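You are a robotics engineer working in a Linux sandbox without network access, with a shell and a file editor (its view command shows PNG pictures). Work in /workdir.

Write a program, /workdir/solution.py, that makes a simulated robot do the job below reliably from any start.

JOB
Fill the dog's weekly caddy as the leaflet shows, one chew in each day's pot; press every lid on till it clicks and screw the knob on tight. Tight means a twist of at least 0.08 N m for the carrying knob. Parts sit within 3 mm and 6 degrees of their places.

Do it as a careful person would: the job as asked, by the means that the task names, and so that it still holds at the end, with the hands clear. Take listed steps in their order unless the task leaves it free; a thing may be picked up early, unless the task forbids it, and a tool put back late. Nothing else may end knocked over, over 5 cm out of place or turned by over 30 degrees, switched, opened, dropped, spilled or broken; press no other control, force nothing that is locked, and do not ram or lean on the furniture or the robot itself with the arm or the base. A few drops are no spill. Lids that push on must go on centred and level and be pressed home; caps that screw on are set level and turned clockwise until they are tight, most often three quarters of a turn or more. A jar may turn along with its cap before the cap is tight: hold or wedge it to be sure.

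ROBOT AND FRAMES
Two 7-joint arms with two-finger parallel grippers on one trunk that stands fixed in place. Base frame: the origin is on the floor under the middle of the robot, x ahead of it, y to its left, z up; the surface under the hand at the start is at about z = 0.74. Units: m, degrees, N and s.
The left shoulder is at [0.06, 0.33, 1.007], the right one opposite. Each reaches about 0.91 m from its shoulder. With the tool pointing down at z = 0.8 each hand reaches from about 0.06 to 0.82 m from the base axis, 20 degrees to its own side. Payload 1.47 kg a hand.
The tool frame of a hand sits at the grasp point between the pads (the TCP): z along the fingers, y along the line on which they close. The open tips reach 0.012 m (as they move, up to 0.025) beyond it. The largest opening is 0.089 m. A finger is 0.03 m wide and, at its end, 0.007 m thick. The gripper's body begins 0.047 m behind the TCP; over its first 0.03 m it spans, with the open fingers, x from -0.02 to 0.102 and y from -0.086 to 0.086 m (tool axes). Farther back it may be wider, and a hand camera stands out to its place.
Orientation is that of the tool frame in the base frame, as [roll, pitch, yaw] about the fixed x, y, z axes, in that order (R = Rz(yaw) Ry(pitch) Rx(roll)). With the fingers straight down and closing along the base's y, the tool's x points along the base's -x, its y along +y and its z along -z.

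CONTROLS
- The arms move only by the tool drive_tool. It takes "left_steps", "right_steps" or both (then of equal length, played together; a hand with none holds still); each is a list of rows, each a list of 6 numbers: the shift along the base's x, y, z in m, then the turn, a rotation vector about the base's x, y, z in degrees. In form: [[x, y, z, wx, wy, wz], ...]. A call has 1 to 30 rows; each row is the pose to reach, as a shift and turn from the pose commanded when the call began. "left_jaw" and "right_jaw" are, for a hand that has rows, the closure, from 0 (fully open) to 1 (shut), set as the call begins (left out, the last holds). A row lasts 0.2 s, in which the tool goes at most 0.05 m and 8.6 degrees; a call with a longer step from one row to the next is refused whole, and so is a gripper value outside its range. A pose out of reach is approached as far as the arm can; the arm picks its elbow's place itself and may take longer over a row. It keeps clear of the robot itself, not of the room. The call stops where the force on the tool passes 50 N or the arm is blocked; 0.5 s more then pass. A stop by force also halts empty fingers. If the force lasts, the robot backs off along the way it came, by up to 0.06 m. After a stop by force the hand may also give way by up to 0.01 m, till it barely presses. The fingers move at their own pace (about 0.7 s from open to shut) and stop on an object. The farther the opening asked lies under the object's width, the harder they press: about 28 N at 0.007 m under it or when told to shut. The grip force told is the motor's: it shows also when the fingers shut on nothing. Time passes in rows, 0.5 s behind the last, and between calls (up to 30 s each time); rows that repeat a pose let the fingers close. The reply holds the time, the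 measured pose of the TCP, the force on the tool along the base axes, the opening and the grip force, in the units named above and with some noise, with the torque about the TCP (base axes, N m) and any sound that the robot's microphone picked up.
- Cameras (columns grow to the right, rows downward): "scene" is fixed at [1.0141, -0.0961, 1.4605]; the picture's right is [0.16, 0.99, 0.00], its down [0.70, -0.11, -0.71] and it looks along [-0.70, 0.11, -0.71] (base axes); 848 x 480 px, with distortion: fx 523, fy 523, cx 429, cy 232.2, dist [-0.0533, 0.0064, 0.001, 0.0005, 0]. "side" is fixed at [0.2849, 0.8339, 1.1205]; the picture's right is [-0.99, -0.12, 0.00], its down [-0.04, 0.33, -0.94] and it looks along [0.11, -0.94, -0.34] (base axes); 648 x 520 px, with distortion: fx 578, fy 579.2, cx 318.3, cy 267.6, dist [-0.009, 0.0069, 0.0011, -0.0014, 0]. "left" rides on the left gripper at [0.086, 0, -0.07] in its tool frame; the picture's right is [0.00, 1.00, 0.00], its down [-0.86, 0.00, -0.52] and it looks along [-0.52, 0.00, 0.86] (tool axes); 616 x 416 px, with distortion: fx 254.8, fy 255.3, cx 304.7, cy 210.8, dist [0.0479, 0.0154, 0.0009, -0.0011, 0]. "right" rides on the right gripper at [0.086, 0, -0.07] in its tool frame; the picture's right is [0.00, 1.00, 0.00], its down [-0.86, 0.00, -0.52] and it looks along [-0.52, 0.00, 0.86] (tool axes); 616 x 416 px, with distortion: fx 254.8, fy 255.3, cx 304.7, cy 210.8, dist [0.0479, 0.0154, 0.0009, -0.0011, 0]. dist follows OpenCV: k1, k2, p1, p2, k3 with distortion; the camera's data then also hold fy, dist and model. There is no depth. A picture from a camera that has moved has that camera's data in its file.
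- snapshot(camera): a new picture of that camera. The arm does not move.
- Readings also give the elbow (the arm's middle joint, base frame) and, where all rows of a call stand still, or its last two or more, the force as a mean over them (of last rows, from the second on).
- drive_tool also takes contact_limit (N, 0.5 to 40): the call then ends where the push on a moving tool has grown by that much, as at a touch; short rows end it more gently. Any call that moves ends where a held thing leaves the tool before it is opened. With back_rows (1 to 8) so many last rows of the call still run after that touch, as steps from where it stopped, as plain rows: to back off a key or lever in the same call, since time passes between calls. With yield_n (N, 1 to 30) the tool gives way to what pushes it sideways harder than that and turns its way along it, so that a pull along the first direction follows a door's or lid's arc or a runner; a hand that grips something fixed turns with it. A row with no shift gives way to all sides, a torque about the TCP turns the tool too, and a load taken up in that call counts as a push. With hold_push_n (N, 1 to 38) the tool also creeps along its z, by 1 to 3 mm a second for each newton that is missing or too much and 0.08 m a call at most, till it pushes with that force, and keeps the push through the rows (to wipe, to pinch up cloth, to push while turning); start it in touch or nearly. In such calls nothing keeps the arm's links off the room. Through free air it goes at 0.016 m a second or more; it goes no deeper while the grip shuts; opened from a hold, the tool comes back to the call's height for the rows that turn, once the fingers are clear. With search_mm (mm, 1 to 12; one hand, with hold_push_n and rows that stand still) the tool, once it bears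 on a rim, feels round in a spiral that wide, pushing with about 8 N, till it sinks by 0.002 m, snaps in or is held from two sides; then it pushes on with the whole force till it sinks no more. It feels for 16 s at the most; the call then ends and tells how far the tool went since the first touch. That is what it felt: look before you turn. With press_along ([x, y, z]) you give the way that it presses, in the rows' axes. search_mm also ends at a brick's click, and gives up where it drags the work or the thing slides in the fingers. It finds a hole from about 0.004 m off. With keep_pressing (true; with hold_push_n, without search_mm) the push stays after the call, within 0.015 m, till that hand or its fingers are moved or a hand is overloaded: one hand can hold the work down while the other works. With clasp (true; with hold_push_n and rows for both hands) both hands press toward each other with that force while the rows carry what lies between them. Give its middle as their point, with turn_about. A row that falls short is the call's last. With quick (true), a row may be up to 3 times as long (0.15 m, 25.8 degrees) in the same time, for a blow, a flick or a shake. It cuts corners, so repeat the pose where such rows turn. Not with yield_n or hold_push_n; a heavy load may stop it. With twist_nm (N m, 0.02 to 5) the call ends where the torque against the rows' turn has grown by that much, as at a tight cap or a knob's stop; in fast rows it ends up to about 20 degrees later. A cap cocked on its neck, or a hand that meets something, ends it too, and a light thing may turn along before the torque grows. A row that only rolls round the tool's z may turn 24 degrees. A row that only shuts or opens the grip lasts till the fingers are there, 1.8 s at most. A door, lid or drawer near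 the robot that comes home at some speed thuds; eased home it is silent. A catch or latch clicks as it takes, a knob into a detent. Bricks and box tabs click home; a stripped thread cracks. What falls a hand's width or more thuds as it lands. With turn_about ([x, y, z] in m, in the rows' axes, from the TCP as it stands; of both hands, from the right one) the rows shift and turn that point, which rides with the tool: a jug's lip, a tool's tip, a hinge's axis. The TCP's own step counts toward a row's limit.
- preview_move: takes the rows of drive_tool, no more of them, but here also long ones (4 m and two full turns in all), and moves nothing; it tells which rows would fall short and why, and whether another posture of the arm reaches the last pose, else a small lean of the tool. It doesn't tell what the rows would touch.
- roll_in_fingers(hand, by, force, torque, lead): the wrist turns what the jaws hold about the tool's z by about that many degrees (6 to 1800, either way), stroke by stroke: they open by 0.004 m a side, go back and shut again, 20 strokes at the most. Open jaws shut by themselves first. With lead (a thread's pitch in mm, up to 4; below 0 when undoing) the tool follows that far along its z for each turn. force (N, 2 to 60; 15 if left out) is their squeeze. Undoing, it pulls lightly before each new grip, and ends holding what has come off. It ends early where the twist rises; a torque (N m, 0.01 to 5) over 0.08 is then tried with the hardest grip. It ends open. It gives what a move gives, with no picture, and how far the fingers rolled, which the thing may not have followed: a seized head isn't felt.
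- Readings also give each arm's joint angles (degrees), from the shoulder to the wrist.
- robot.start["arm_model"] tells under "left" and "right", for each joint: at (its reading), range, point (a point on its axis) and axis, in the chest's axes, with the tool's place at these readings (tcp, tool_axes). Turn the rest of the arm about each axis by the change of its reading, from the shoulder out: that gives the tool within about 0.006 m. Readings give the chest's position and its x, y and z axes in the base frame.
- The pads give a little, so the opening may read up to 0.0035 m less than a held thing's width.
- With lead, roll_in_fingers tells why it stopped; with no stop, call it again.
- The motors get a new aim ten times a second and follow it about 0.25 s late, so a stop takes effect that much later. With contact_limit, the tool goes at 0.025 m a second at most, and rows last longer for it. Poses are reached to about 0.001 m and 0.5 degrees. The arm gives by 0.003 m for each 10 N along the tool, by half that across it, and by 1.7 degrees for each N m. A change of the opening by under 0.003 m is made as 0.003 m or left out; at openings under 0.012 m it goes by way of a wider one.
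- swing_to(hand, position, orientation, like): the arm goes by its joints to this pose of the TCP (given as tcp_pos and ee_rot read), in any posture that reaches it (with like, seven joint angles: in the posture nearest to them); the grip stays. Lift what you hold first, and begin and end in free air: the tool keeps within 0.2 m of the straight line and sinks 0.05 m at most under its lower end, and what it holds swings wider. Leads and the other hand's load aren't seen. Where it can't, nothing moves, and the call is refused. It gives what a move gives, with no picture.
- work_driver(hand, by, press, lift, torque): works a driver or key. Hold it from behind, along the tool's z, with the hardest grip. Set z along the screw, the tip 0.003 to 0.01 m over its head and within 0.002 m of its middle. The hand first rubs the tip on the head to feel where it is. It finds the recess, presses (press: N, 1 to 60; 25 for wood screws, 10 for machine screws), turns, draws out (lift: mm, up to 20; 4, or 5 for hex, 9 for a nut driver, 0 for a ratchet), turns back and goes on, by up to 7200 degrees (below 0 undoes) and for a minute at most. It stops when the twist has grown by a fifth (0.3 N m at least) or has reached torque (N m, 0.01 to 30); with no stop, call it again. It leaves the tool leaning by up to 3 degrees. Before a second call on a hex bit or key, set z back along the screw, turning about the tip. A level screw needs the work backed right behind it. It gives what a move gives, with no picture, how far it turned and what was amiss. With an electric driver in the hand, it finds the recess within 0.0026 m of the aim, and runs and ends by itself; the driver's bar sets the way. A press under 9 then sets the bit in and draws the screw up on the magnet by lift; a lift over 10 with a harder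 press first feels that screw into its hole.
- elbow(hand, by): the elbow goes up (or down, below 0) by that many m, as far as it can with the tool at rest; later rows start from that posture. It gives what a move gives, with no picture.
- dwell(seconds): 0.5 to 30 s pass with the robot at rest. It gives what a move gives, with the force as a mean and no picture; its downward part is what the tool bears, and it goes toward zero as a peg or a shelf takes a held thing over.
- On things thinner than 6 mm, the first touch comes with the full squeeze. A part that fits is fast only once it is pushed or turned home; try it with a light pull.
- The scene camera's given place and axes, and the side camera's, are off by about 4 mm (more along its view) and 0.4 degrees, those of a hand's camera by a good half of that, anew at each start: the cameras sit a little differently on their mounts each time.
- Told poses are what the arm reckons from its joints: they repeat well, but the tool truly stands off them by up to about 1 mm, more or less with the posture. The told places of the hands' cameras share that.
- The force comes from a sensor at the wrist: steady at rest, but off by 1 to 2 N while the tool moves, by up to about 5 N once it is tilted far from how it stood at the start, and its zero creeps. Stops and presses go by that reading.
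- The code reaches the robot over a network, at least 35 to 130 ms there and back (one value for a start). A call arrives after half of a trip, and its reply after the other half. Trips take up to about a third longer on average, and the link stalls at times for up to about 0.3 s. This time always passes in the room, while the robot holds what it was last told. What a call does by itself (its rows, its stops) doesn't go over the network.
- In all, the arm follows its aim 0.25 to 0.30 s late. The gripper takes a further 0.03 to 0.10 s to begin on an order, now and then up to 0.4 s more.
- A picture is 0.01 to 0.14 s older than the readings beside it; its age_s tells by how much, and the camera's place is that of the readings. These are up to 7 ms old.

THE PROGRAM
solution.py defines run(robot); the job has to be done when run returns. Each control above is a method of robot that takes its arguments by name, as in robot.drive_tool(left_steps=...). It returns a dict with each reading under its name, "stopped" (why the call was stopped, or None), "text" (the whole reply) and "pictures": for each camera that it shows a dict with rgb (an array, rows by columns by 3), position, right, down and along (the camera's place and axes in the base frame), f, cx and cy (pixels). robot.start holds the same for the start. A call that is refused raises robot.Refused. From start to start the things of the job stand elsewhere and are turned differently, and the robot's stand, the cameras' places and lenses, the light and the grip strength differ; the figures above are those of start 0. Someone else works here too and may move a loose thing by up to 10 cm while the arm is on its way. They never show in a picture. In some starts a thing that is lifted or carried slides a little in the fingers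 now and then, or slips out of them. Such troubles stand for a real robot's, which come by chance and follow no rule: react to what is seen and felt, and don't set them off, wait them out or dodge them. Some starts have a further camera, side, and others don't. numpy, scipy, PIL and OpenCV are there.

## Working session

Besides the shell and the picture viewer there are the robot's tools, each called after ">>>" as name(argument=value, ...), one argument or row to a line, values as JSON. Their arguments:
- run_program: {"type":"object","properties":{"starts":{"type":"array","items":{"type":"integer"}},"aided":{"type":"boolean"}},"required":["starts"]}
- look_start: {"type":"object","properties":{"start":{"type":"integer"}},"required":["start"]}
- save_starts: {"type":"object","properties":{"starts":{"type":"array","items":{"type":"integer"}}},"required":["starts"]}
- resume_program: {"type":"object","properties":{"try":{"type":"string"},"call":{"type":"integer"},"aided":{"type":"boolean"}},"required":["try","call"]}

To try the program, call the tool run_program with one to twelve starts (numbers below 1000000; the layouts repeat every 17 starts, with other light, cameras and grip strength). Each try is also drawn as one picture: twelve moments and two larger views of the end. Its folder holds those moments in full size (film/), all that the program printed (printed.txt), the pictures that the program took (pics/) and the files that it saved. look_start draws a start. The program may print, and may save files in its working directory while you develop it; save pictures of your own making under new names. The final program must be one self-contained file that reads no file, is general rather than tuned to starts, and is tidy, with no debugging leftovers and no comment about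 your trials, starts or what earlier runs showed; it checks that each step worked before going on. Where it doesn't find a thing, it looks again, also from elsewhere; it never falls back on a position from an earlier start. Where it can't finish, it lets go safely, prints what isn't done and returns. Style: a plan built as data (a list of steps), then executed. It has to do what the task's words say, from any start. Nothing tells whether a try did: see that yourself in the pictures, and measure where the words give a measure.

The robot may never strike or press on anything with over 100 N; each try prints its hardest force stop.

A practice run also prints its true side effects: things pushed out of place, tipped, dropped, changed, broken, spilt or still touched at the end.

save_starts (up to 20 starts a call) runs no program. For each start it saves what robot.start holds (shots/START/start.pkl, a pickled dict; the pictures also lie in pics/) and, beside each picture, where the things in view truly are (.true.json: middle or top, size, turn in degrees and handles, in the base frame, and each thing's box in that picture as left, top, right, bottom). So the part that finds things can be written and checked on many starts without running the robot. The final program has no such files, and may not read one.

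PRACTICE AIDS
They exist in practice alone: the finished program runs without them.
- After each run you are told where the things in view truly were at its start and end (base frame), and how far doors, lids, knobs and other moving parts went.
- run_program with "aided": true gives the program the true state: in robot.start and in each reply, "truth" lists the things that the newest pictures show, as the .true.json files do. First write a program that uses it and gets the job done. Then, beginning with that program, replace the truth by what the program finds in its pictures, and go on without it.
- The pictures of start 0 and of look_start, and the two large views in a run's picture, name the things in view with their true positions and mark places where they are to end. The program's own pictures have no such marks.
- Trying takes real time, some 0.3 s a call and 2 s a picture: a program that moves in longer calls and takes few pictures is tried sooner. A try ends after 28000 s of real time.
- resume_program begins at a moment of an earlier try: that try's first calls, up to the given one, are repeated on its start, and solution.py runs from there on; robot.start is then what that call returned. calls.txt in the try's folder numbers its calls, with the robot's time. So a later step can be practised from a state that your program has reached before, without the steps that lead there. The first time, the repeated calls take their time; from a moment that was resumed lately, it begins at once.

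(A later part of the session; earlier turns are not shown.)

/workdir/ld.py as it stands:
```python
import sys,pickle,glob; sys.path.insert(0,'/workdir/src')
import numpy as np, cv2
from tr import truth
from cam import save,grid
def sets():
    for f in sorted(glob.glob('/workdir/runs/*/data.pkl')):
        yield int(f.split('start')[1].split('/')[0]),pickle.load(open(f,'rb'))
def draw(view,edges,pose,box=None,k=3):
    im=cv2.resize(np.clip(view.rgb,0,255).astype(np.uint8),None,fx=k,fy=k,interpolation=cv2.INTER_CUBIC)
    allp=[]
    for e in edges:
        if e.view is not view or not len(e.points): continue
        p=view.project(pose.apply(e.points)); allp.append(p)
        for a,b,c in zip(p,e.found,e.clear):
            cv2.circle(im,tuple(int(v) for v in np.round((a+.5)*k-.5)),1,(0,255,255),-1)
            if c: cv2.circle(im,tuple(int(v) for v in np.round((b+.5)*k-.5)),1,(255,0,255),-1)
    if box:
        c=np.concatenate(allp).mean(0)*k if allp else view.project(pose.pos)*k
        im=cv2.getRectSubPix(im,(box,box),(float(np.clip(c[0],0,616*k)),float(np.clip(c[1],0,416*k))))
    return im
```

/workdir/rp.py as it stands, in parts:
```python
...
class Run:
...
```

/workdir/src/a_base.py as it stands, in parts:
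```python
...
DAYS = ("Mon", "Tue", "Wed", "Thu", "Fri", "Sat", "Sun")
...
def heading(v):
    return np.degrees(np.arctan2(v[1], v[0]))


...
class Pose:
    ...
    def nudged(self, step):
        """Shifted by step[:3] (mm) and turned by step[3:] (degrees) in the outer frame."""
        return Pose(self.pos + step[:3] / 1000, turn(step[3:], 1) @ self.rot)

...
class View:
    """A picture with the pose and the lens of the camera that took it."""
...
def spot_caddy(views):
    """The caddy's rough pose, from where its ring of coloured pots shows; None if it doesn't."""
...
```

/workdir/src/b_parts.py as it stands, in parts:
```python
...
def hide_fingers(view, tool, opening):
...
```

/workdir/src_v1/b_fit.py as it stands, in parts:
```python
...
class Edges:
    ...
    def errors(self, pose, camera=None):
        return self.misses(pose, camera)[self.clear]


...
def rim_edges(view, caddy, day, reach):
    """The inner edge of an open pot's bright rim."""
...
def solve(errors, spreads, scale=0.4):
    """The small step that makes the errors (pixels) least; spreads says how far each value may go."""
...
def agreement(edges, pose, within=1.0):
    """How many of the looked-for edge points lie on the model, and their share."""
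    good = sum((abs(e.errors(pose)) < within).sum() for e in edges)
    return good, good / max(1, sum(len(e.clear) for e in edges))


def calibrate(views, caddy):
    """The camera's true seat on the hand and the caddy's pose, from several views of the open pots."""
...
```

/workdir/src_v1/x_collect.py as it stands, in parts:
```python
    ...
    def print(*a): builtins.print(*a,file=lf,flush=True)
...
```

```bash
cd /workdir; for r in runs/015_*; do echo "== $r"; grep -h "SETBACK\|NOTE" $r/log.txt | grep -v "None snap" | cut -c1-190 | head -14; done
```

```text
== runs/015_start102
[202 334s p49] NOTE drive_tool stopped in row 4 (left hand): the held thing left the tool; the commanded pose is now the measured one None
[271 446s p61] NOTE drive_tool stopped in row 5 (right hand): the held thing left the tool; the commanded pose is now the measured one None
[293 479s p65] NOTE drive_tool stopped in row 4 (right hand): the held thing left the tool; the commanded pose is now the measured one None
[335 541s p73] NOTE drive_tool stopped in row 4 (right hand): the held thing left the tool; the commanded pose is now the measured one None
[369 732s p76] NOTE roll_in_fingers the twist at the wrist rose to the torque asked for None
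== runs/015_start103
[240 391s p56] NOTE drive_tool stopped in row 4 (right hand): the held thing left the tool; the commanded pose is now the measured one None
[282 451s p64] NOTE drive_tool stopped in row 4 (right hand): the held thing left the tool; the commanded pose is now the measured one None
[356 697s p75] NOTE roll_in_fingers the twist at the wrist rose to the torque asked for None
== runs/015_start104
[293 482s p66] NOTE drive_tool stopped in row 4 (right hand): the held thing left the tool; the commanded pose is now the measured one None
[315 516s p70] NOTE drive_tool stopped in row 4 (right hand): the held thing left the tool; the commanded pose is now the measured one None
[382 764s p79] NOTE roll_in_fingers the twist at the wrist rose to the torque asked for None
== runs/015_start105
[35 79s p12] SETBACK put a joint chew in the Mon pot Setback('the joint chew has moved')
[38 83s p13] SETBACK put a joint chew in the Mon pot Setback('the joint chew is no longer where it was')
[40 84s p14] SETBACK put a joint chew in the Mon pot Setback('the right hand has no way to grip the joint chew')
[87 160s p25] SETBACK put a joint chew in the Sat pot Setback('the left hand has no way to grip the joint chew')
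[90 168s p26] SETBACK put a joint chew in the Sat pot Setback('the right hand has no way to grip the joint chew')
[93 176s p27] SETBACK put a joint chew in the Sat pot Setback('the left hand has no way to grip the joint chew')
[96 185s p28] SETBACK put a joint chew in the Sat pot Setback('the right hand has no way to grip the joint chew')
[99 193s p29] SETBACK put a joint chew in the Sat pot Setback('the left hand has no way to grip the joint chew')
[102 201s p30] SETBACK put a joint chew in the Sat pot Setback('the right hand has no way to grip the joint chew')
[105 209s p31] SETBACK put a joint chew in the Sat pot Setback('the left hand has no way to grip the joint chew')
[108 218s p32] SETBACK put a joint chew in the Sat pot Setback('the right hand has no way to grip the joint chew')
[268 476s p66] NOTE drive_tool stopped in row 4 (right hand): the held thing left the tool; the commanded pose is now the measured one None
[311 540s p74] NOTE drive_tool stopped in row 5 (right hand): the held thing left the tool; the commanded pose is now the measured one None
[359 780s p81] NOTE roll_in_fingers the twist at the wrist rose to the torque asked for None
== runs/015_start106
[31 73s p10] SETBACK find the caddy and the parts Setback("the caddy's pots could not be made out")
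[41 92s p13] SETBACK find the caddy and the parts Setback('the caddy was not found')
[51 110s p16] SETBACK find the caddy and the parts Setback('the caddy was not found')
[61 129s p19] SETBACK find the caddy and the parts Setback('the caddy was not found')
[71 147s p22] SETBACK find the caddy and the parts Setback('the caddy was not found')
[81 165s p25] SETBACK find the caddy and the parts Setback('the caddy was not found')
[91 184s p28] SETBACK find the caddy and the parts Setback('the caddy was not found')
[101 203s p31] SETBACK find the caddy and the parts Setback('the caddy was not found')
== runs/015_start107
[106 172s p28] SETBACK put a probiotic chew in the Tue pot Setback('the fingers missed the probiotic chew')
[135 216s p35] SETBACK put a probiotic chew in the Fri pot Setback('the probiotic chew is no longer where it was')
[149 233s p40] SETBACK put a probiotic chew in the Fri pot Setback('the probiotic chew has slid in the fingers')
[261 398s p63] NOTE drive_tool stopped in row 4 (right hand): the held thing left the tool; the commanded pose is now the measured one None
[307 467s p73] NOTE drive_tool stopped in row 3 (right hand): the held thing left the tool; the commanded pose is now the measured one None
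[354 534s p83] SETBACK press a lid on the Sun pot Setback('the right hand has no way to grip the lid')
[359 546s p84] SETBACK press a lid on the Sun pot Setback('the left hand fell short of its goal')
[371 567s p86] SETBACK press a lid on the Sun pot Setback('the left hand fell short of its goal')
[383 595s p89] SETBACK press a lid on the Sun pot Setback('the left hand fell short of its goal')
[415 648s p94] NOTE drive_tool stopped in row 4 (left hand): the held thing left the tool; the commanded pose is now the measured one None
[442 853s p97] NOTE roll_in_fingers the twist at the wrist rose to the torque asked for None
== runs/015_start108
[215 371s p52] NOTE drive_tool stopped in row 4 (right hand): the held thing left the tool; the commanded pose is now the measured one None
[322 549s p72] NOTE drive_tool stopped in row 3 (right hand): the held thing left the tool; the commanded pose is now the measured one None
[351 777s p75] NOTE roll_in_fingers the twist at the wrist rose to the torque asked for None
== runs/015_start109
[184 318s p46] NOTE drive_tool stopped in row 5 (left hand): the held thing left the tool; the commanded pose is now the measured one None
[207 358s p50] NOTE drive_tool stopped in row 4 (right hand): the held thing left the tool; the commanded pose is now the measured one None
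[319 541s p71] SETBACK screw the knob on tight Setback('the knob is no longer where it was')
[347 732s p74] NOTE roll_in_fingers the twist at the wrist rose to the torque asked for None
== runs/015_start112
[125 218s p33] NOTE drive_tool stopped in row 3 (left hand): the held thing left the tool; the commanded pose is now the measured one None
[125 218s p33] SETBACK put a probiotic chew in the Fri pot Setback('the left hand was stopped in row 3 (left hand): the held thing left the tool; the commanded pose is now the measured one')
[202 331s p51] NOTE drive_tool stopped in row 3 (left hand): the held thing left the tool; the commanded pose is now the measured one None
[223 358s p55] NOTE drive_tool stopped in row 3 (left hand): the held thing left the tool; the commanded pose is now the measured one None
[288 462s p67] NOTE drive_tool stopped in row 5 (right hand): the held thing left the tool; the commanded pose is now the measured one None
[304 492s p71] NOTE drive_tool stopped in row 3 (right hand): it sank and bears again, or is held from two sides; the commanded pose is now the measured one None
[335 536s p76] SETBACK screw the knob on tight Setback('the knob is no longer where it was')
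[360 735s p79] NOTE roll_in_fingers the twist at the wrist rose to the torque asked for None
== runs/015_start115
[239 412s p56] NOTE drive_tool stopped in row 4 (right hand): the held thing left the tool; the commanded pose is now the measured one None
[282 478s p64] NOTE drive_tool stopped in row 4 (right hand): the held thing left the tool; the commanded pose is now the measured one None
[347 579s p76] NOTE drive_tool stopped in row 4 (right hand): the held thing left the tool; the commanded pose is now the measured one None
[376 789s p79] NOTE roll_in_fingers the twist at the wrist rose to the torque asked for None
== runs/015_start117
[221 385s p52] NOTE drive_tool stopped in row 4 (right hand): the held thing left the tool; the commanded pose is now the measured one None
[243 418s p56] NOTE drive_tool stopped in row 4 (right hand): the held thing left the tool; the commanded pose is now the measured one None
[342 580s p75] NOTE drive_tool stopped in row 3 (right hand): the held thing left the tool; the commanded pose is now the measured one None
[368 784s p78] NOTE roll_in_fingers the twist at the wrist rose to the torque asked for None
== runs/015_start118
[229 381s p54] NOTE drive_tool stopped in row 4 (right hand): the held thing left the tool; the commanded pose is now the measured one None
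[250 413s p58] NOTE drive_tool stopped in row 5 (right hand): the held thing left the tool; the commanded pose is now the measured one None
[272 445s p62] NOTE drive_tool stopped in row 5 (right hand): the held thing left the tool; the commanded pose is now the measured one None
[294 479s p66] NOTE drive_tool stopped in row 4 (right hand): the held thing left the tool; the commanded pose is now the measured one None
[310 510s p70] NOTE drive_tool stopped in row 3 (right hand): it sank and bears again, or is held from two sides; the commanded pose is now the measured one snap
[328 542s p74] NOTE drive_tool stopped in row 3 (right hand): it sank and bears again, or is held from two sides; the commanded pose is now the measured one None
[335 552s p74] NOTE drive_tool stopped in row 5 (right hand): the held thing left the tool; the commanded pose is now the measured one None
[367 736s p77] NOTE roll_in_fingers the twist at the wrist rose to the torque asked for None
```

View /workdir/runs/015_start106/film.png

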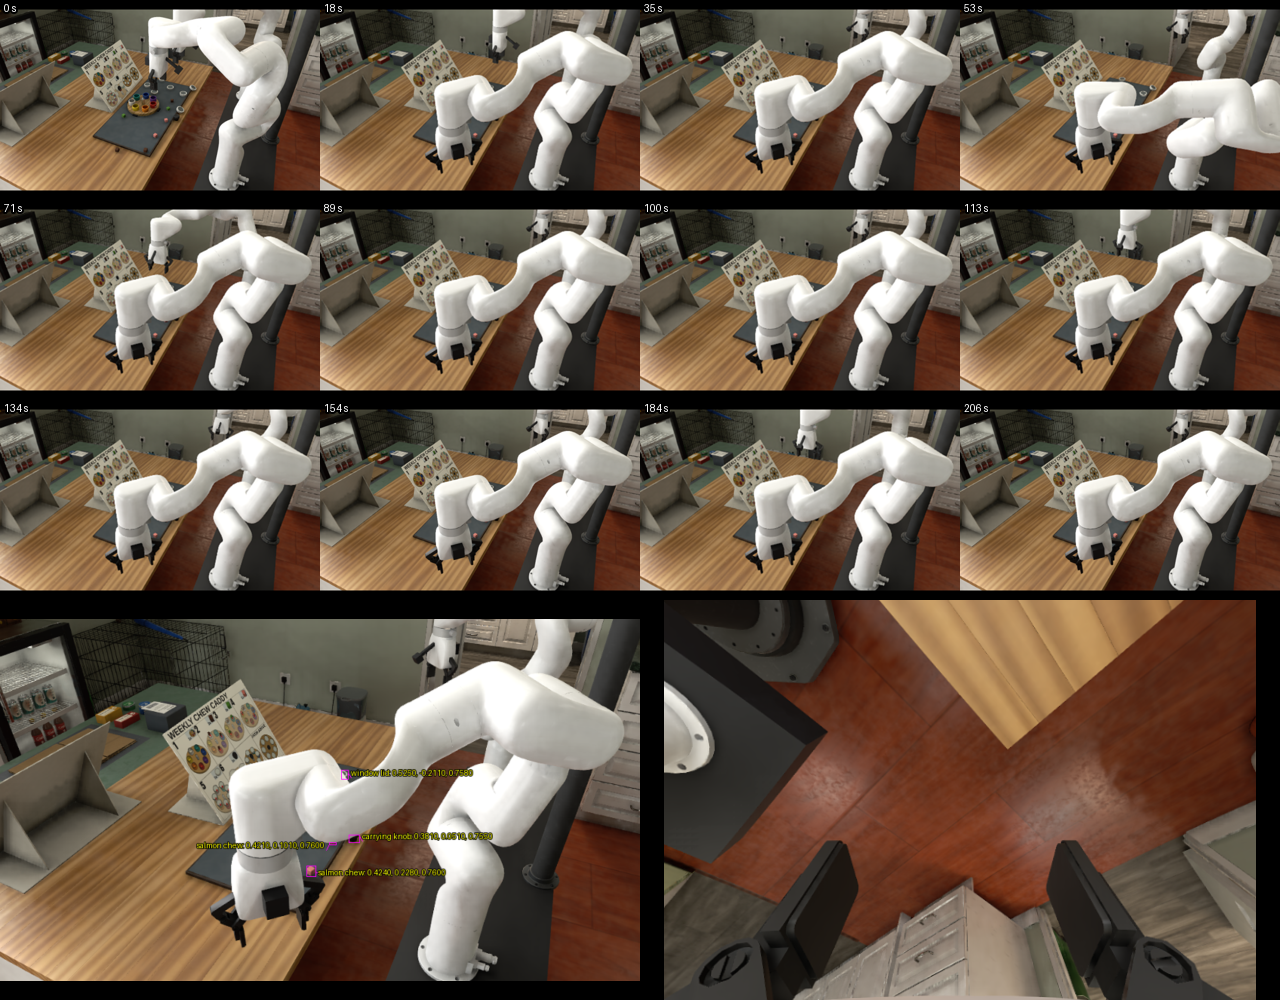

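```bash
cd /workdir && cat runs/015_start106/log.txt | head -12 | cut -c1-250; ls runs/015_start106/pics | head -40 | tr '\n' ' '; cat rp.py; cat lib.py | head -30
```

```text
[0 0s p0] STEP find the caddy and the parts
[18 50s p5] calibrated left <[594.5, 29.1, 740.0] ax[0.0, 0.0] h-0.1> <[1.5, 0.4, 2.6] ax[-0.0, 0.2] h0.0> 0.9957
[31 73s p10] calibrated right <[595.5, 29.7, 740.0] ax[0.0, 0.0] h-0.1> <[2.6, 2.4, 2.6] ax[-0.0, 0.2] h0.0> 0.5729
[31 73s p10] SETBACK find the caddy and the parts Setback("the caddy's pots could not be made out")
[41 92s p13] SETBACK find the caddy and the parts Setback('the caddy was not found')
[51 110s p16] SETBACK find the caddy and the parts Setback('the caddy was not found')
[61 129s p19] SETBACK find the caddy and the parts Setback('the caddy was not found')
[71 147s p22] SETBACK find the caddy and the parts Setback('the caddy was not found')
[81 165s p25] SETBACK find the caddy and the parts Setback('the caddy was not found')
[91 184s p28] SETBACK find the caddy and the parts Setback('the caddy was not found')
[101 203s p31] SETBACK find the caddy and the parts Setback('the caddy was not found')
[101 203s p31] STEP put a joint chew in the Mon pot
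000_left.json 000_left.png 000_right.json 000_right.png 000_scene.json 000_scene.png 000_side.json 000_side.png 016_left.json 016_left.png 019_left.json 019_left.png 021_left.json 021_left.png 024_left.json 024_left.png 026_left.json 026_left.png 033_right.json 033_right.png 036_right.json 036_right.png 038_right.json 038_right.png 041_right.json 041_right.png 043_right.json 043_right.png 049_scene.json 049_scene.png 051_left.json 051_left.png 055_right.json 055_right.png 062_scene.json 062_scene.png 064_left.json 064_left.png 068_right.json 068_right.png from lib import *
import re,json,ast
def metas(run):
    out={}
    with open(f'/workdir/runs/{run}/meta.pkl','rb') as f:
        while True:
            try: m=pickle.load(f); out[m['n']]=m
            except EOFError: return out
def ppose(t):
    m=re.match(r'<(\[.*?\]) ax(\[.*?\]) h([-\d.]+)>',t); p=np.array(ast.literal_eval(m[1]))/1000; a=np.sin(np.radians(ast.literal_eval(m[2])))
    return p,a,float(m[3])
def poses(line,down=False):
    out=[]
    for t in re.findall(r'<.*?>',line):
        p,a,h=ppose(t); z=np.r_[a,np.sqrt(1-a@a)*(-1 if down else 1)]
        x=level(h); x[2]=-(x@z)/z[2]; x=unit(x); out.append(Pose(p,np.c_[x,np.cross(z,x),z]))
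    return out
class Run:
    def __init__(s,run):
        s.run=run; s.m=metas(run); s.log=open(f'/workdir/runs/{run}/log.txt').read().splitlines()
        s.files=sorted(f for f in glob.glob(f'/workdir/runs/{run}/pics/*.png') if not f.split('/')[-1].startswith('000_'))
        s.cal={}
        for l in s.log:
            if ' calibrated ' in l: s.cal[l.split()[4]]=poses(l)
        try: s.cal=pickle.load(open(f'/workdir/runs/{run}/cal.pkl','rb')); s.cal={k:[Pose(*p) for p in v] for k,v in s.cal.items()}
        except FileNotFoundError: pass
    def lines(s,key):
        for l in s.log:
            if f'] {key}' in l: yield int(re.match(r'\[\d+ \d+s p(\d+)',l)[1]),l
    def view(s,n):
        f=s.files[n-1]; m=s.m[n]; side=m['side']; j=json.load(open(f[:-4]+'.json')); j['rgb']=cv2.imread(f)[:,:,::-1].copy()
        v=View(j,s.cal[side][1]); st=m['state']
        v.tool=Pose(np.array(st[side+'_tcp_pos']),Rotation.from_euler('xyz',st[side+'_ee_rot'],degrees=True).as_matrix()); v.opening=st[side+'_grip_width']
        hide_fingers(v,v.tool,v.opening); v.bench=Bench(s.cal[side][0]); measure_tones(v,v.bench); v.side=side; v.truth=m['truth']
        return v
    def kind(s,n):
        k=[l for p,l in s.lines('STEP') if p<n][-1]
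        return [x for x in KINDS if x.name in k][0]
from ld import *
import time
for f in ('a_base','b_fit','b_parts','c_hand','d_grips'): exec(compile(open(f'/workdir/src/{f}.py').read(),f,'exec'))
def toolof(v):
    Rc=np.array([[0,1,0],[-0.8572,0,-0.5149],[-0.5149,0,0.8572]]).T
    return v.told@Pose(CAMERA_AT,Rotation.from_matrix(Rc).as_matrix()).inverse()
```

```bash
cd /workdir && python3 -c "
import cv2,numpy as np
d='runs/015_start106/pics/'
f=['016_left','021_left','033_right','036_right','038_right','041_right','051_left','055_right']
im=[cv2.imread(d+x+'.png') for x in f]
cv2.imwrite('v/a.png',cv2.resize(np.vstack([np.hstack(im[i:i+2]) for i in range(0,8,2)]),None,fx=0.85,fy=0.85))
"
```

```text
(no output)
```

View /workdir/v/a.png

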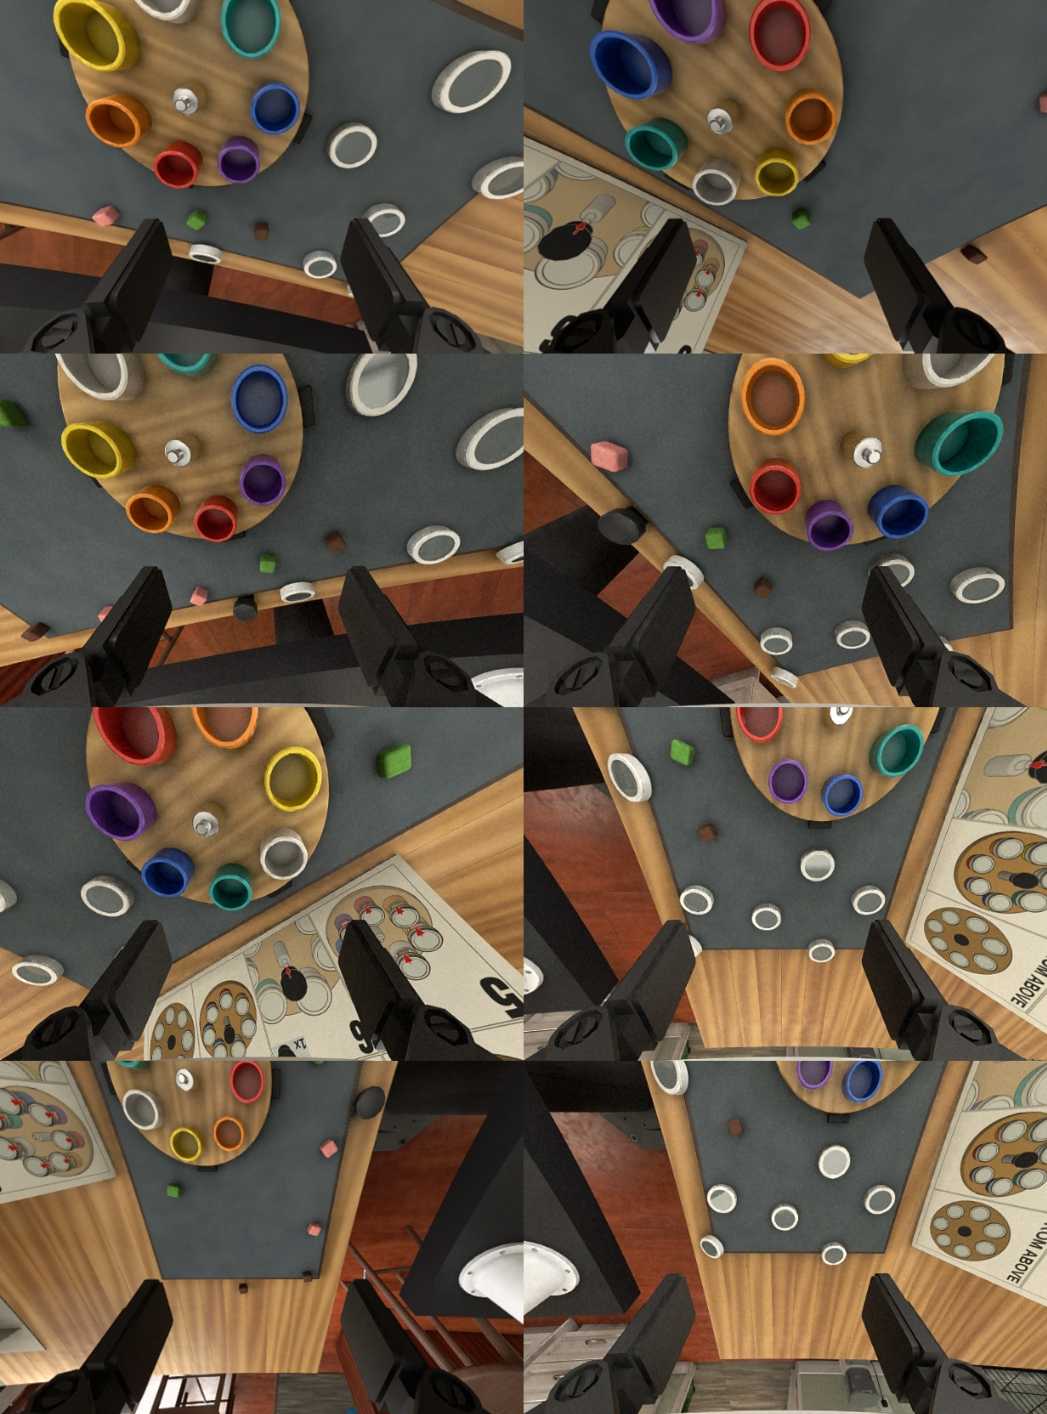

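```bash
cd /workdir && cat > t17.py <<'EOF'
from rp import *
import sys
def load(f):
    j=json.load(open(f[:-4]+'.json')); j['rgb']=cv2.imread(f)[:,:,::-1].copy(); return j
def calviews(run,side):
    r=Run(run); vs=[]
    for n in (range(1,5) if side=='left' else range(6,10)):
        f=r.files[n-1]; st=r.m[n]['state']; v=View(load(f))
        hide_fingers(v,Pose(np.array(st[side+'_tcp_pos']),Rotation.from_euler('xyz',st[side+'_ee_rot'],degrees=True).as_matrix()),st[side+'_grip_width']); vs.append(v)
    return vs
if __name__=='__main__':
  for run in sys.argv[1:]:
    rough=spot_caddy([View(load(f)) for f in glob.glob(f'runs/{run}/pics/000_*.png')])
    out=[]
    for side in ('left','right'):
        vs=calviews(run,side); m,c,sh=calibrate(vs,rough); out.append((np.round(c.pos[:2]*1000,1).tolist(),round(sh,3)))
        if sh<0.9:
            for v in calviews(run,side):
                pose=rough
                for reach in (8,6,3):
                    edges=[rim_edges(v,pose,d,reach) for d in DAYS]
                    pose=pose.nudged(solve(lambda s: np.concatenate([e.errors(pose.nudged(s)) for e in edges]),[10,10,5,1,1,5],reach/4))
                    print('   ',reach,np.round(pose.pos*1000,1),round(heading(pose.rot[:,0]),1),agreement(edges,pose))
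    print(run,'rough',np.round(rough.pos[:2]*1000),round(heading(rough.rot[:,0])),out)
EOF
python3 t17.py $(ls runs | grep "015_\|013_")
```

```text
013_start11 rough [496. -20.] 0 [([494.3, -19.1], np.float64(0.997)), ([494.7, -20.2], np.float64(1.0))]
013_start12 rough [596.  32.] 0 [([596.3, 30.2], np.float64(0.997)), ([595.7, 30.3], np.float64(0.996))]
013_start14 rough [596.  28.] 0 [([596.0, 29.8], np.float64(1.0)), ([596.3, 30.3], np.float64(0.994))]
013_start17 rough [496.  32.] 0 [([495.8, 30.1], np.float64(1.0)), ([496.4, 29.0], np.float64(0.981))]
013_start20 rough [ 496. -120.] 0 [([494.1, -121.0], np.float64(0.997)), ([494.8, -121.0], np.float64(0.994))]
013_start22 rough [ 496. -120.] 0 [([493.9, -120.5], np.float64(0.999)), ([494.5, -120.7], np.float64(0.996))]
013_start23 rough [644. -20.] 0 [([644.1, -20.0], np.float64(0.987)), ([644.4, -19.4], np.float64(0.996))]
013_start36 rough [492. -20.] 0 [([495.5, -20.7], np.float64(0.996)), ([495.5, -20.8], np.float64(0.959))]
013_start7 rough [ 592. -120.] 0 [([595.1, -118.9], np.float64(0.973)), ([595.3, -119.3], np.float64(1.0))]
013_start9 rough [544. -20.] 0 [([545.3, -18.8], np.float64(0.999)), ([545.1, -19.1], np.float64(0.997))]
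015_start102 rough [492.  28.] 0 [([495.7, 30.3], np.float64(0.993)), ([496.1, 29.6], np.float64(1.0))]
015_start103 rough [444. -72.] 0 [([443.9, -69.6], np.float64(0.983)), ([443.8, -69.8], np.float64(0.999))]
015_start104 rough [496. -20.] 0 [([494.8, -20.7], np.float64(0.992)), ([494.2, -21.5], np.float64(0.993))]
015_start105 rough [ 496. -120.] 0 [([495.7, -120.1], np.float64(0.994)), ([497.0, -120.9], np.float64(0.986))]
    8 [591.4  28.4 739.7] 0.1 (np.int64(17), np.float64(0.08333333333333333))
    6 [593.7  30.4 737.4] -0.3 (np.int64(22), np.float64(0.11055276381909548))
    3 [594.3  31.5 736.2] -0.3 (np.int64(35), np.float64(0.17766497461928935))
    8 [590.7  28.8 736. ] -0.5 (np.int64(18), np.float64(0.09473684210526316))
    6 [593.4  29.8 734.2] -1.0 (np.int64(51), np.float64(0.2712765957446808))
    3 [593.3  30.4 735.4] -1.3 (np.int64(59), np.float64(0.32065217391304346))
    8 [590.6  30.1 740.8] -0.1 (np.int64(194), np.float64(0.9897959183673469))
    6 [590.6  30.  740.9] -0.1 (np.int64(196), np.float64(1.0))
    3 [590.6  30.  740.9] -0.1 (np.int64(196), np.float64(1.0))
    8 [591.7  30.7 737.1] -0.5 (np.int64(30), np.float64(0.2564102564102564))
    6 [592.8  34.  739.8] -0.1 (np.int64(95), np.float64(0.8260869565217391))
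    3 [593.3  33.8 740.2] 0.1 (np.int64(113), np.float64(1.0))
015_start106 rough [588.  28.] 0 [([594.5, 29.1], np.float64(0.996)), ([595.5, 29.7], np.float64(0.573))]
015_start107 rough [ 496. -116.] 0 [([495.8, -120.6], np.float64(0.996)), ([495.5, -120.2], np.float64(0.979))]
    8 [646.1 -22.9 735.9] -0.5 (np.int64(26), np.float64(0.12560386473429952))
    6 [645.6 -22.7 735.5] -0.6 (np.int64(42), np.float64(0.2028985507246377))
    3 [645.3 -24.  737.8] -0.3 (np.int64(87), np.float64(0.42028985507246375))
    8 [650.2 -22.6 746.1] -0.1 (np.int64(183), np.float64(0.9581151832460733))
    6 [650.3 -22.6 746.2] -0.1 (np.int64(188), np.float64(0.9894736842105263))
    3 [650.3 -22.6 746.2] -0.1 (np.int64(189), np.float64(0.9947368421052631))
    8 [645.9 -25.9 746. ] -0.2 (np.int64(154), np.float64(0.7777777777777778))
    6 [645.8 -26.4 746.5] -0.3 (np.int64(191), np.float64(1.0))
    3 [645.8 -26.4 746.5] -0.3 (np.int64(190), np.float64(0.9947643979057592))
    8 [649.4 -24.6 746.1] -0.3 (np.int64(117), np.float64(0.9831932773109243))
    6 [649.4 -24.7 746.5] -0.3 (np.int64(119), np.float64(1.0))
    3 [649.5 -24.8 746.5] -0.3 (np.int64(119), np.float64(1.0))
    8 [646.2 -20.3 739. ] 0.6 (np.int64(15), np.float64(0.07211538461538461))
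    6 [642.7 -17.8 740. ] 1.0 (np.int64(33), np.float64(0.15789473684210525))
    3 [641.1 -17.8 740.7] 1.4 (np.int64(70), np.float64(0.33175355450236965))
    8 [643.  -22.8 738.9] 0.4 (np.int64(33), np.float64(0.1746031746031746))
    6 [641.4 -23.7 738.1] 0.1 (np.int64(192), np.float64(1.0))
    3 [641.4 -23.8 738.1] 0.1 (np.int64(195), np.float64(1.0))
    8 [648.7 -24.4 738.5] 0.1 (np.int64(211), np.float64(1.0))
    6 [648.7 -24.4 738.5] 0.1 (np.int64(212), np.float64(1.0))
    3 [648.7 -24.4 738.5] 0.1 (np.int64(212), np.float64(1.0))
    8 [644.  -24.8 737.6] 0.0 (np.int64(106), np.float64(0.905982905982906))
    6 [644.1 -24.7 737.7] 0.2 (np.int64(119), np.float64(1.0))
    3 [644.2 -24.6 737.8] 0.2 (np.int64(119), np.float64(1.0))
015_start108 rough [648. -24.] 0 [([645.8, -21.6], np.float64(0.826)), ([645.5, -19.6], np.float64(0.881))]
015_start109 rough [ 592. -120.] 0 [([594.4, -119.5], np.float64(0.991)), ([595.0, -119.4], np.float64(0.986))]
015_start112 rough [596.  80.] 0 [([594.6, 78.9], np.float64(0.999)), ([595.7, 79.5], np.float64(0.967))]
015_start115 rough [ 596. -120.] 0 [([594.2, -120.7], np.float64(0.994)), ([594.9, -120.3], np.float64(0.992))]
015_start117 rough [ 544. -120.] 0 [([544.4, -120.0], np.float64(0.971)), ([544.4, -120.5], np.float64(0.944))]
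015_start118 rough [592.  32.] 0 [([595.3, 30.2], np.float64(0.988)), ([595.1, 30.6], np.float64(0.994))]
```

```bash
cd /workdir && awk -F'[][ ]' '$2>=350 && $2<=420' runs/015_start107/log.txt | cut -c1-250; awk '$1>=355 && $1<=400' runs/015_start107/replies.txt | sed 's/drive_tool//' | awk '{ $0=$0 } 1' | python3 -c "
import sys,re
for l in sys.stdin:
    m=re.findall(r'\[.*?\]',l.split('}',1)[1]); print(l.split()[0:3],m[0],m[1],m[4],l.rsplit(']',1)[1][:60].strip())
"
```

```text
[350 529s p81] RESULT Sat [snap]
[350 529s p81] STEP check the Sun chew
[352 531s p82] refit <[497.0, -119.7, 740.5] ax[0.0, 0.0] h0.6>
[352 531s p82] INPOT Sun [-0.5, 0.1, 0.0] 0.5628 0.9376 true [[0.9, 0.0, 778.0] tilt 0 yaw 1 []]
[352 531s p82] STEP press a lid on the Sun pot
[354 534s p83] above lid <[290.1, -323.8, 757.2] ax[-28.1, 0.8] h0.4> 0.984 [err [1.1, 1.2, 1.2] tilt 28 yaw 109]
[354 534s p83] SETBACK press a lid on the Sun pot Setback('the right hand has no way to grip the lid')
[357 542s p84] above lid <[289.9, -325.2, 757.5] ax[-28.0, -0.6] h-0.4> 1 [err [0.9, -0.2, 1.5] tilt 28 yaw 109]
[359 546s p84] SETBACK press a lid on the Sun pot Setback('the left hand fell short of its goal')
[366 557s p85] above lid <[289.4, -324.8, 756.9] ax[-28.5, 0.1] h0.1> 1 [err [0.4, 0.2, 0.9] tilt 28 yaw 109]
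[369 564s p86] hover lid <[289.7, -325.1, 755.0] ax[-26.4, 0.3] h-1.0> 0.9739 [err [0.7, -0.1, -1.0] tilt 28 yaw 109]
[369 564s p86] grip left True 4.846 <[285.5, -325.1, 774.6] ax[14.4, -0.1] h-1.0> <[461.9, -173.7, 810.6] ax[-9.5, 7.3] h-37.7> 250.1 193.7
[371 567s p86] SETBACK press a lid on the Sun pot Setback('the left hand fell short of its goal')
[376 582s p87] above lid <[289.4, -324.9, 756.6] ax[-28.2, -0.1] h-0.1> 1 [err [0.4, 0.1, 0.6] tilt 28 yaw 109]
[378 585s p88] hover lid <[289.4, -324.9, 755.9] ax[-28.4, -0.7] h7.2> 1 [err [0.4, 0.1, -0.1] tilt 28 yaw 109]
[381 593s p89] hover lid <[289.8, -325.1, 754.6] ax[-26.6, 0.9] h4.2> 0.9913 [err [0.8, -0.1, -1.4] tilt 28 yaw 109]
[383 595s p89] SETBACK press a lid on the Sun pot Setback('the left hand fell short of its goal')
[387 605s p90] above lid <[289.5, -325.3, 757.6] ax[-28.3, -0.4] h-0.2> 1 [err [0.5, -0.3, 1.6] tilt 28 yaw 109]
[389 608s p91] hover lid <[289.6, -325.3, 755.7] ax[-27.8, 0.2] h0.1> 0.9612 [err [0.6, -0.3, -0.3] tilt 28 yaw 109]
[389 608s p91] grip left False 6.114 <[288.0, -325.2, 775.8] ax[7.8, -0.3] h-180.0> <[364.1, -256.1, 779.8] ax[-17.1, -10.1] h-149.2> 70.81 93.41
[392 613s p91] closed 0.0439 15.9 [0.3 0.2 -0.4] <[2.2, 0.0, 19.8] ax[20.2, -0.0] h-179.8>
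[399 624s p92] above lid <[356.6, -261.6, 757.2] ax[0.0, 0.0] h0.0> 1 [err [0.6, -0.6, -0.8] tilt 0 yaw 143]
[401 628s p93] hover lid <[356.7, -261.7, 757.2] ax[0.0, 0.0] h0.0> 0.9205 [err [0.7, -0.7, -0.8] tilt 0 yaw 143]
[401 628s p93] grip left True 0.4312 <[356.7, -261.7, 777.1] ax[0.0, 0.0] h-60.0> <[458.1, -170.8, 811.1] ax[0.0, 0.0] h-37.7> 183.4 193.8
[404 633s p93] closed 0.0439 18 [0.5 0.3 -0.3] <[0.1, 0.0, 19.5] ax[-0.4, 0.0] h-60.0>
[407 636s p94] held <[0.3, -0.1, 19.5] ax[2.2, 0.0] h-60.0> 0.9167 prior <[0.1, 0.0, 19.5] ax[-0.4, 0.0] h-60.0> true [[-0.6, -0.8, 18.1] tilt 1 yaw 165] 0.0439
[407 636s p94] refit <[496.6, -121.2, 739.6] ax[0.0, 0.0] h0.6>
[409 640s p94] touch [-0.3, 0.1, 0.8] [0.6 0 0.2] []
[413 645s p94] laid <[457.2, -171.7, 821.4] ax[0.0, 0.0] h-36.6> [0.2, -0.1, 1.8] [0.5 0.1 0.3] [39.7 43.1 16.5 80.6 -13.3 58.4 22.7]
[414 647s p94] NOTE drive_tool None snap
[414 647s p94] press 20 <[457.6, -172.5, 820.9] ax[0.2, -0.4] h-36.2> [-0.4 0.8 16.3] 0.0316 [snap]
[415 648s p94] NOTE drive_tool stopped in row 4 (left hand): the held thing left the tool; the commanded pose is now the measured one None
[415 648s p94] press 2 <[456.6, -171.8, 822.3] ax[0.1, 0.0] h-36.2> [0.6 0.2 -0.5] 0.0296 [snap]
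[416 650s p94] RESULT Sun [snap]
[416 650s p94] STEP screw the knob on tight
[419 659s p95] above knob <[327.6, -132.5, 766.7] ax[0.0, 0.0] h0.0> 0.9833 [err [0.6, 0.5, -0.3] tilt 0 yaw -175]
['355', 'right', '{}'] [0.3199, -0.5799, 0.9899] [179.9, -0.1, 46.0] [-68.4, -23.9, 21.4, 134.8, 9.3, 67.7, -98.2] None None
['356', 'left', "{'left_jaw':"] [0.351, -0.3045, 0.8671] [-180.0, 0.3, -175.7] [49.4, 60.3, 37.2, 48.8, -32.6, 78.8, -98.6] None None
['358', 'left', '{}'] [0.2752, -0.3084, 0.842] [-161.0, 0.8, -138.5] [50.5, 40.2, 28.5, 91.0, -40.9, 41.2, -39.6] None None
['359', 'left', '{}'] [0.2752, -0.3084, 0.8419] [-161.0, 0.8, -138.6] [50.5, 40.2, 28.5, 91.0, -40.9, 41.3, -39.7] None None
['360', 'left', '{}'] [0.2659, -0.2988, 0.8799] [-161.0, 0.8, -138.6] [47.6, 35.4, 32.6, 93.3, -39.5, 44.5, -40.2] None None
['361', 'left', '{}'] [0.2656, -0.2985, 0.8808] [-161.0, 0.8, -138.6] [47.6, 35.3, 32.7, 93.3, -39.4, 44.6, -40.3] None None
['362', 'left', '{}'] [0.2656, -0.2985, 0.8806] [-161.0, 0.8, -138.6] [47.6, 35.4, 32.7, 93.3, -39.4, 44.6, -40.3] None None
['363', 'left', '{}'] [0.2656, -0.2985, 0.8806] [-161.0, 0.8, -138.6] [47.6, 35.4, 32.7, 93.3, -39.4, 44.6, -40.3] None None
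['364', 'swing_to', 'left'] [0.3194, 0.58, 0.99] [179.8, 0.1, -46.2] [-34.5, -22.1, -8.2, 134.7, -3.5, 67.5, -87.0] None None
['365', 'left', "{'left_jaw':"] [0.3519, -0.3054, 0.8675] [-180.0, -0.2, -175.6] [49.8, 61.2, 37.5, 47.1, -32.7, 79.7, -98.8] None None
['367', 'left', '{}'] [0.2864, -0.3227, 0.8653] [-177.9, -7.7, -14.7] [67.9, 50.0, 9.5, 61.0, -16.1, 68.0, 65.2] None None
['368', 'left', '{}'] [0.2803, -0.325, 0.8267] [179.9, -8.3, 0.0] [61.6, 53.7, 21.3, 63.3, -27.7, 65.3, 86.1] None None
['370', 'left', '{}'] [0.2802, -0.3249, 0.8265] [-180.0, -8.3, -0.1] [61.6, 53.7, 21.3, 63.3, -27.7, 65.3, 86.1] None None
['371', 'left', '{}'] [0.2798, -0.3252, 0.8127] [-180.0, -11.4, -0.6] [45.7, 66.5, 58.0, 62.9, -65.2, 77.0, 99.2] None None
['372', 'left', '{}'] [0.2717, -0.3244, 0.8519] [179.9, -11.4, -0.6] [43.1, 69.6, 71.7, 61.7, -74.6, 86.6, 100.5] None None
['373', 'left', '{}'] [0.3193, 0.5802, 0.9894] [-180.0, -11.5, -0.6] [-122.6, 101.3, 132.0, 134.5, -69.6, 116.0, 13.3] None None
['374', 'swing_to', 'left'] [0.3197, 0.5798, 0.99] [-179.8, 0.0, -46.1] [-34.5, -22.5, -8.2, 135.1, -3.4, 67.0, -86.9] None None
['375', 'left', "{'left_jaw':"] [0.3514, -0.3058, 0.865] [179.8, 0.2, -175.5] [50.1, 61.2, 37.1, 47.2, -32.7, 79.5, -98.6] None None
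['377', 'left', '{}'] [0.2793, -0.3175, 0.8269] [-173.1, 7.3, -166.1] [51.0, 50.7, 33.8, 74.7, -39.0, 58.2, -73.6] None None
['379', 'left', '{}'] [0.2759, -0.3126, 0.8651] [172.3, -13.0, -9.9] [66.5, 37.8, 9.1, 84.9, -19.0, 46.2, 74.2] None None
['380', 'left', '{}'] [0.2764, -0.3105, 0.8238] [164.1, -3.7, 34.3] [68.2, 39.9, 6.2, 88.9, -19.5, 38.6, 120.1] None None
['382', 'left', '{}'] [0.2696, -0.2972, 0.8648] [165.9, -6.7, 28.5] [65.5, 34.9, 10.5, 89.9, -21.8, 45.1, 115.2] None None
['383', 'left', '{}'] [0.2699, -0.2972, 0.8647] [165.9, -6.6, 28.6] [65.5, 34.9, 10.5, 89.8, -21.7, 45.1, 115.2] None None
['384', 'left', '{}'] [0.2702, -0.2973, 0.8826] [165.9, -6.6, 28.6] [65.3, 33.6, 10.8, 88.8, -21.0, 47.3, 114.4] None None
['385', 'swing_to', 'left'] [0.3196, 0.5799, 0.9897] [-180.0, -0.2, -46.1] [-34.2, -22.4, -8.6, 134.9, -3.3, 67.2, -87.1] None None
['386', 'left', "{'left_jaw':"] [0.3508, -0.3051, 0.8633] [179.8, 0.2, -175.7] [49.5, 61.1, 37.9, 48.2, -33.5, 79.1, -98.4] None None
['388', 'left', '{}'] [0.28, -0.3194, 0.8286] [-173.2, 7.4, -165.9] [51.0, 51.3, 34.5, 73.5, -39.6, 59.2, -73.3] None None
['390', 'left', '{}'] [0.2841, -0.3252, 0.8009] [-179.8, 8.2, -180.0] [54.3, 59.1, 34.5, 62.9, -40.9, 66.3, -88.9] None None
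['391', 'left', "{'contact_limit':"] [0.2891, -0.3255, 0.7751] [-179.5, 7.5, -179.9] [54.0, 61.6, 33.8, 62.7, -41.2, 63.8, -89.0] None None
['392', 'left', "{'left_jaw':"] [0.2891, -0.3254, 0.7756] [-179.5, 7.6, -179.9] [54.1, 61.6, 33.8, 62.6, -41.2, 63.9, -89.0] None None
['393', 'left', '{}'] [0.2856, -0.3251, 0.7906] [-179.9, 7.8, -180.0] [54.3, 60.1, 34.1, 62.7, -40.7, 65.6, -89.1] None None
['394', 'left', '{}'] [0.3632, -0.2559, 0.7954] [-180.0, -20.3, -149.4] [28.9, 58.8, 43.6, 73.8, -18.6, 59.1, -83.8] None None
['395', 'left', "{'contact_limit':"] [0.364, -0.2569, 0.7798] [-180.0, -20.3, -148.9] [29.3, 60.2, 42.8, 73.8, -19.0, 57.5, -83.6] stopped in row 8 (left hand): the force on the tool changed
['396', 'left', "{'left_jaw':"] [0.364, -0.2569, 0.7798] [-180.0, -20.3, -148.9] [29.3, 60.2, 42.8, 73.8, -19.0, 57.5, -83.6] None None
['397', 'left', '{}'] [0.3728, -0.2512, 0.808] [-180.0, -20.3, -148.9] [27.9, 57.7, 43.8, 73.3, -18.0, 60.5, -84.2] None None
['398', 'left', "{'left_jaw':"] [0.4236, -0.2475, 0.8726] [-179.8, 0.3, -168.5] [38.2, 55.1, 38.1, 58.5, -31.8, 75.3, -97.3] None None
['400', 'left', '{}'] [0.3569, -0.2619, 0.8264] [180.0, -0.2, -60.0] [50.2, 48.1, 20.2, 72.4, -16.9, 62.1, 12.0] None None
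```

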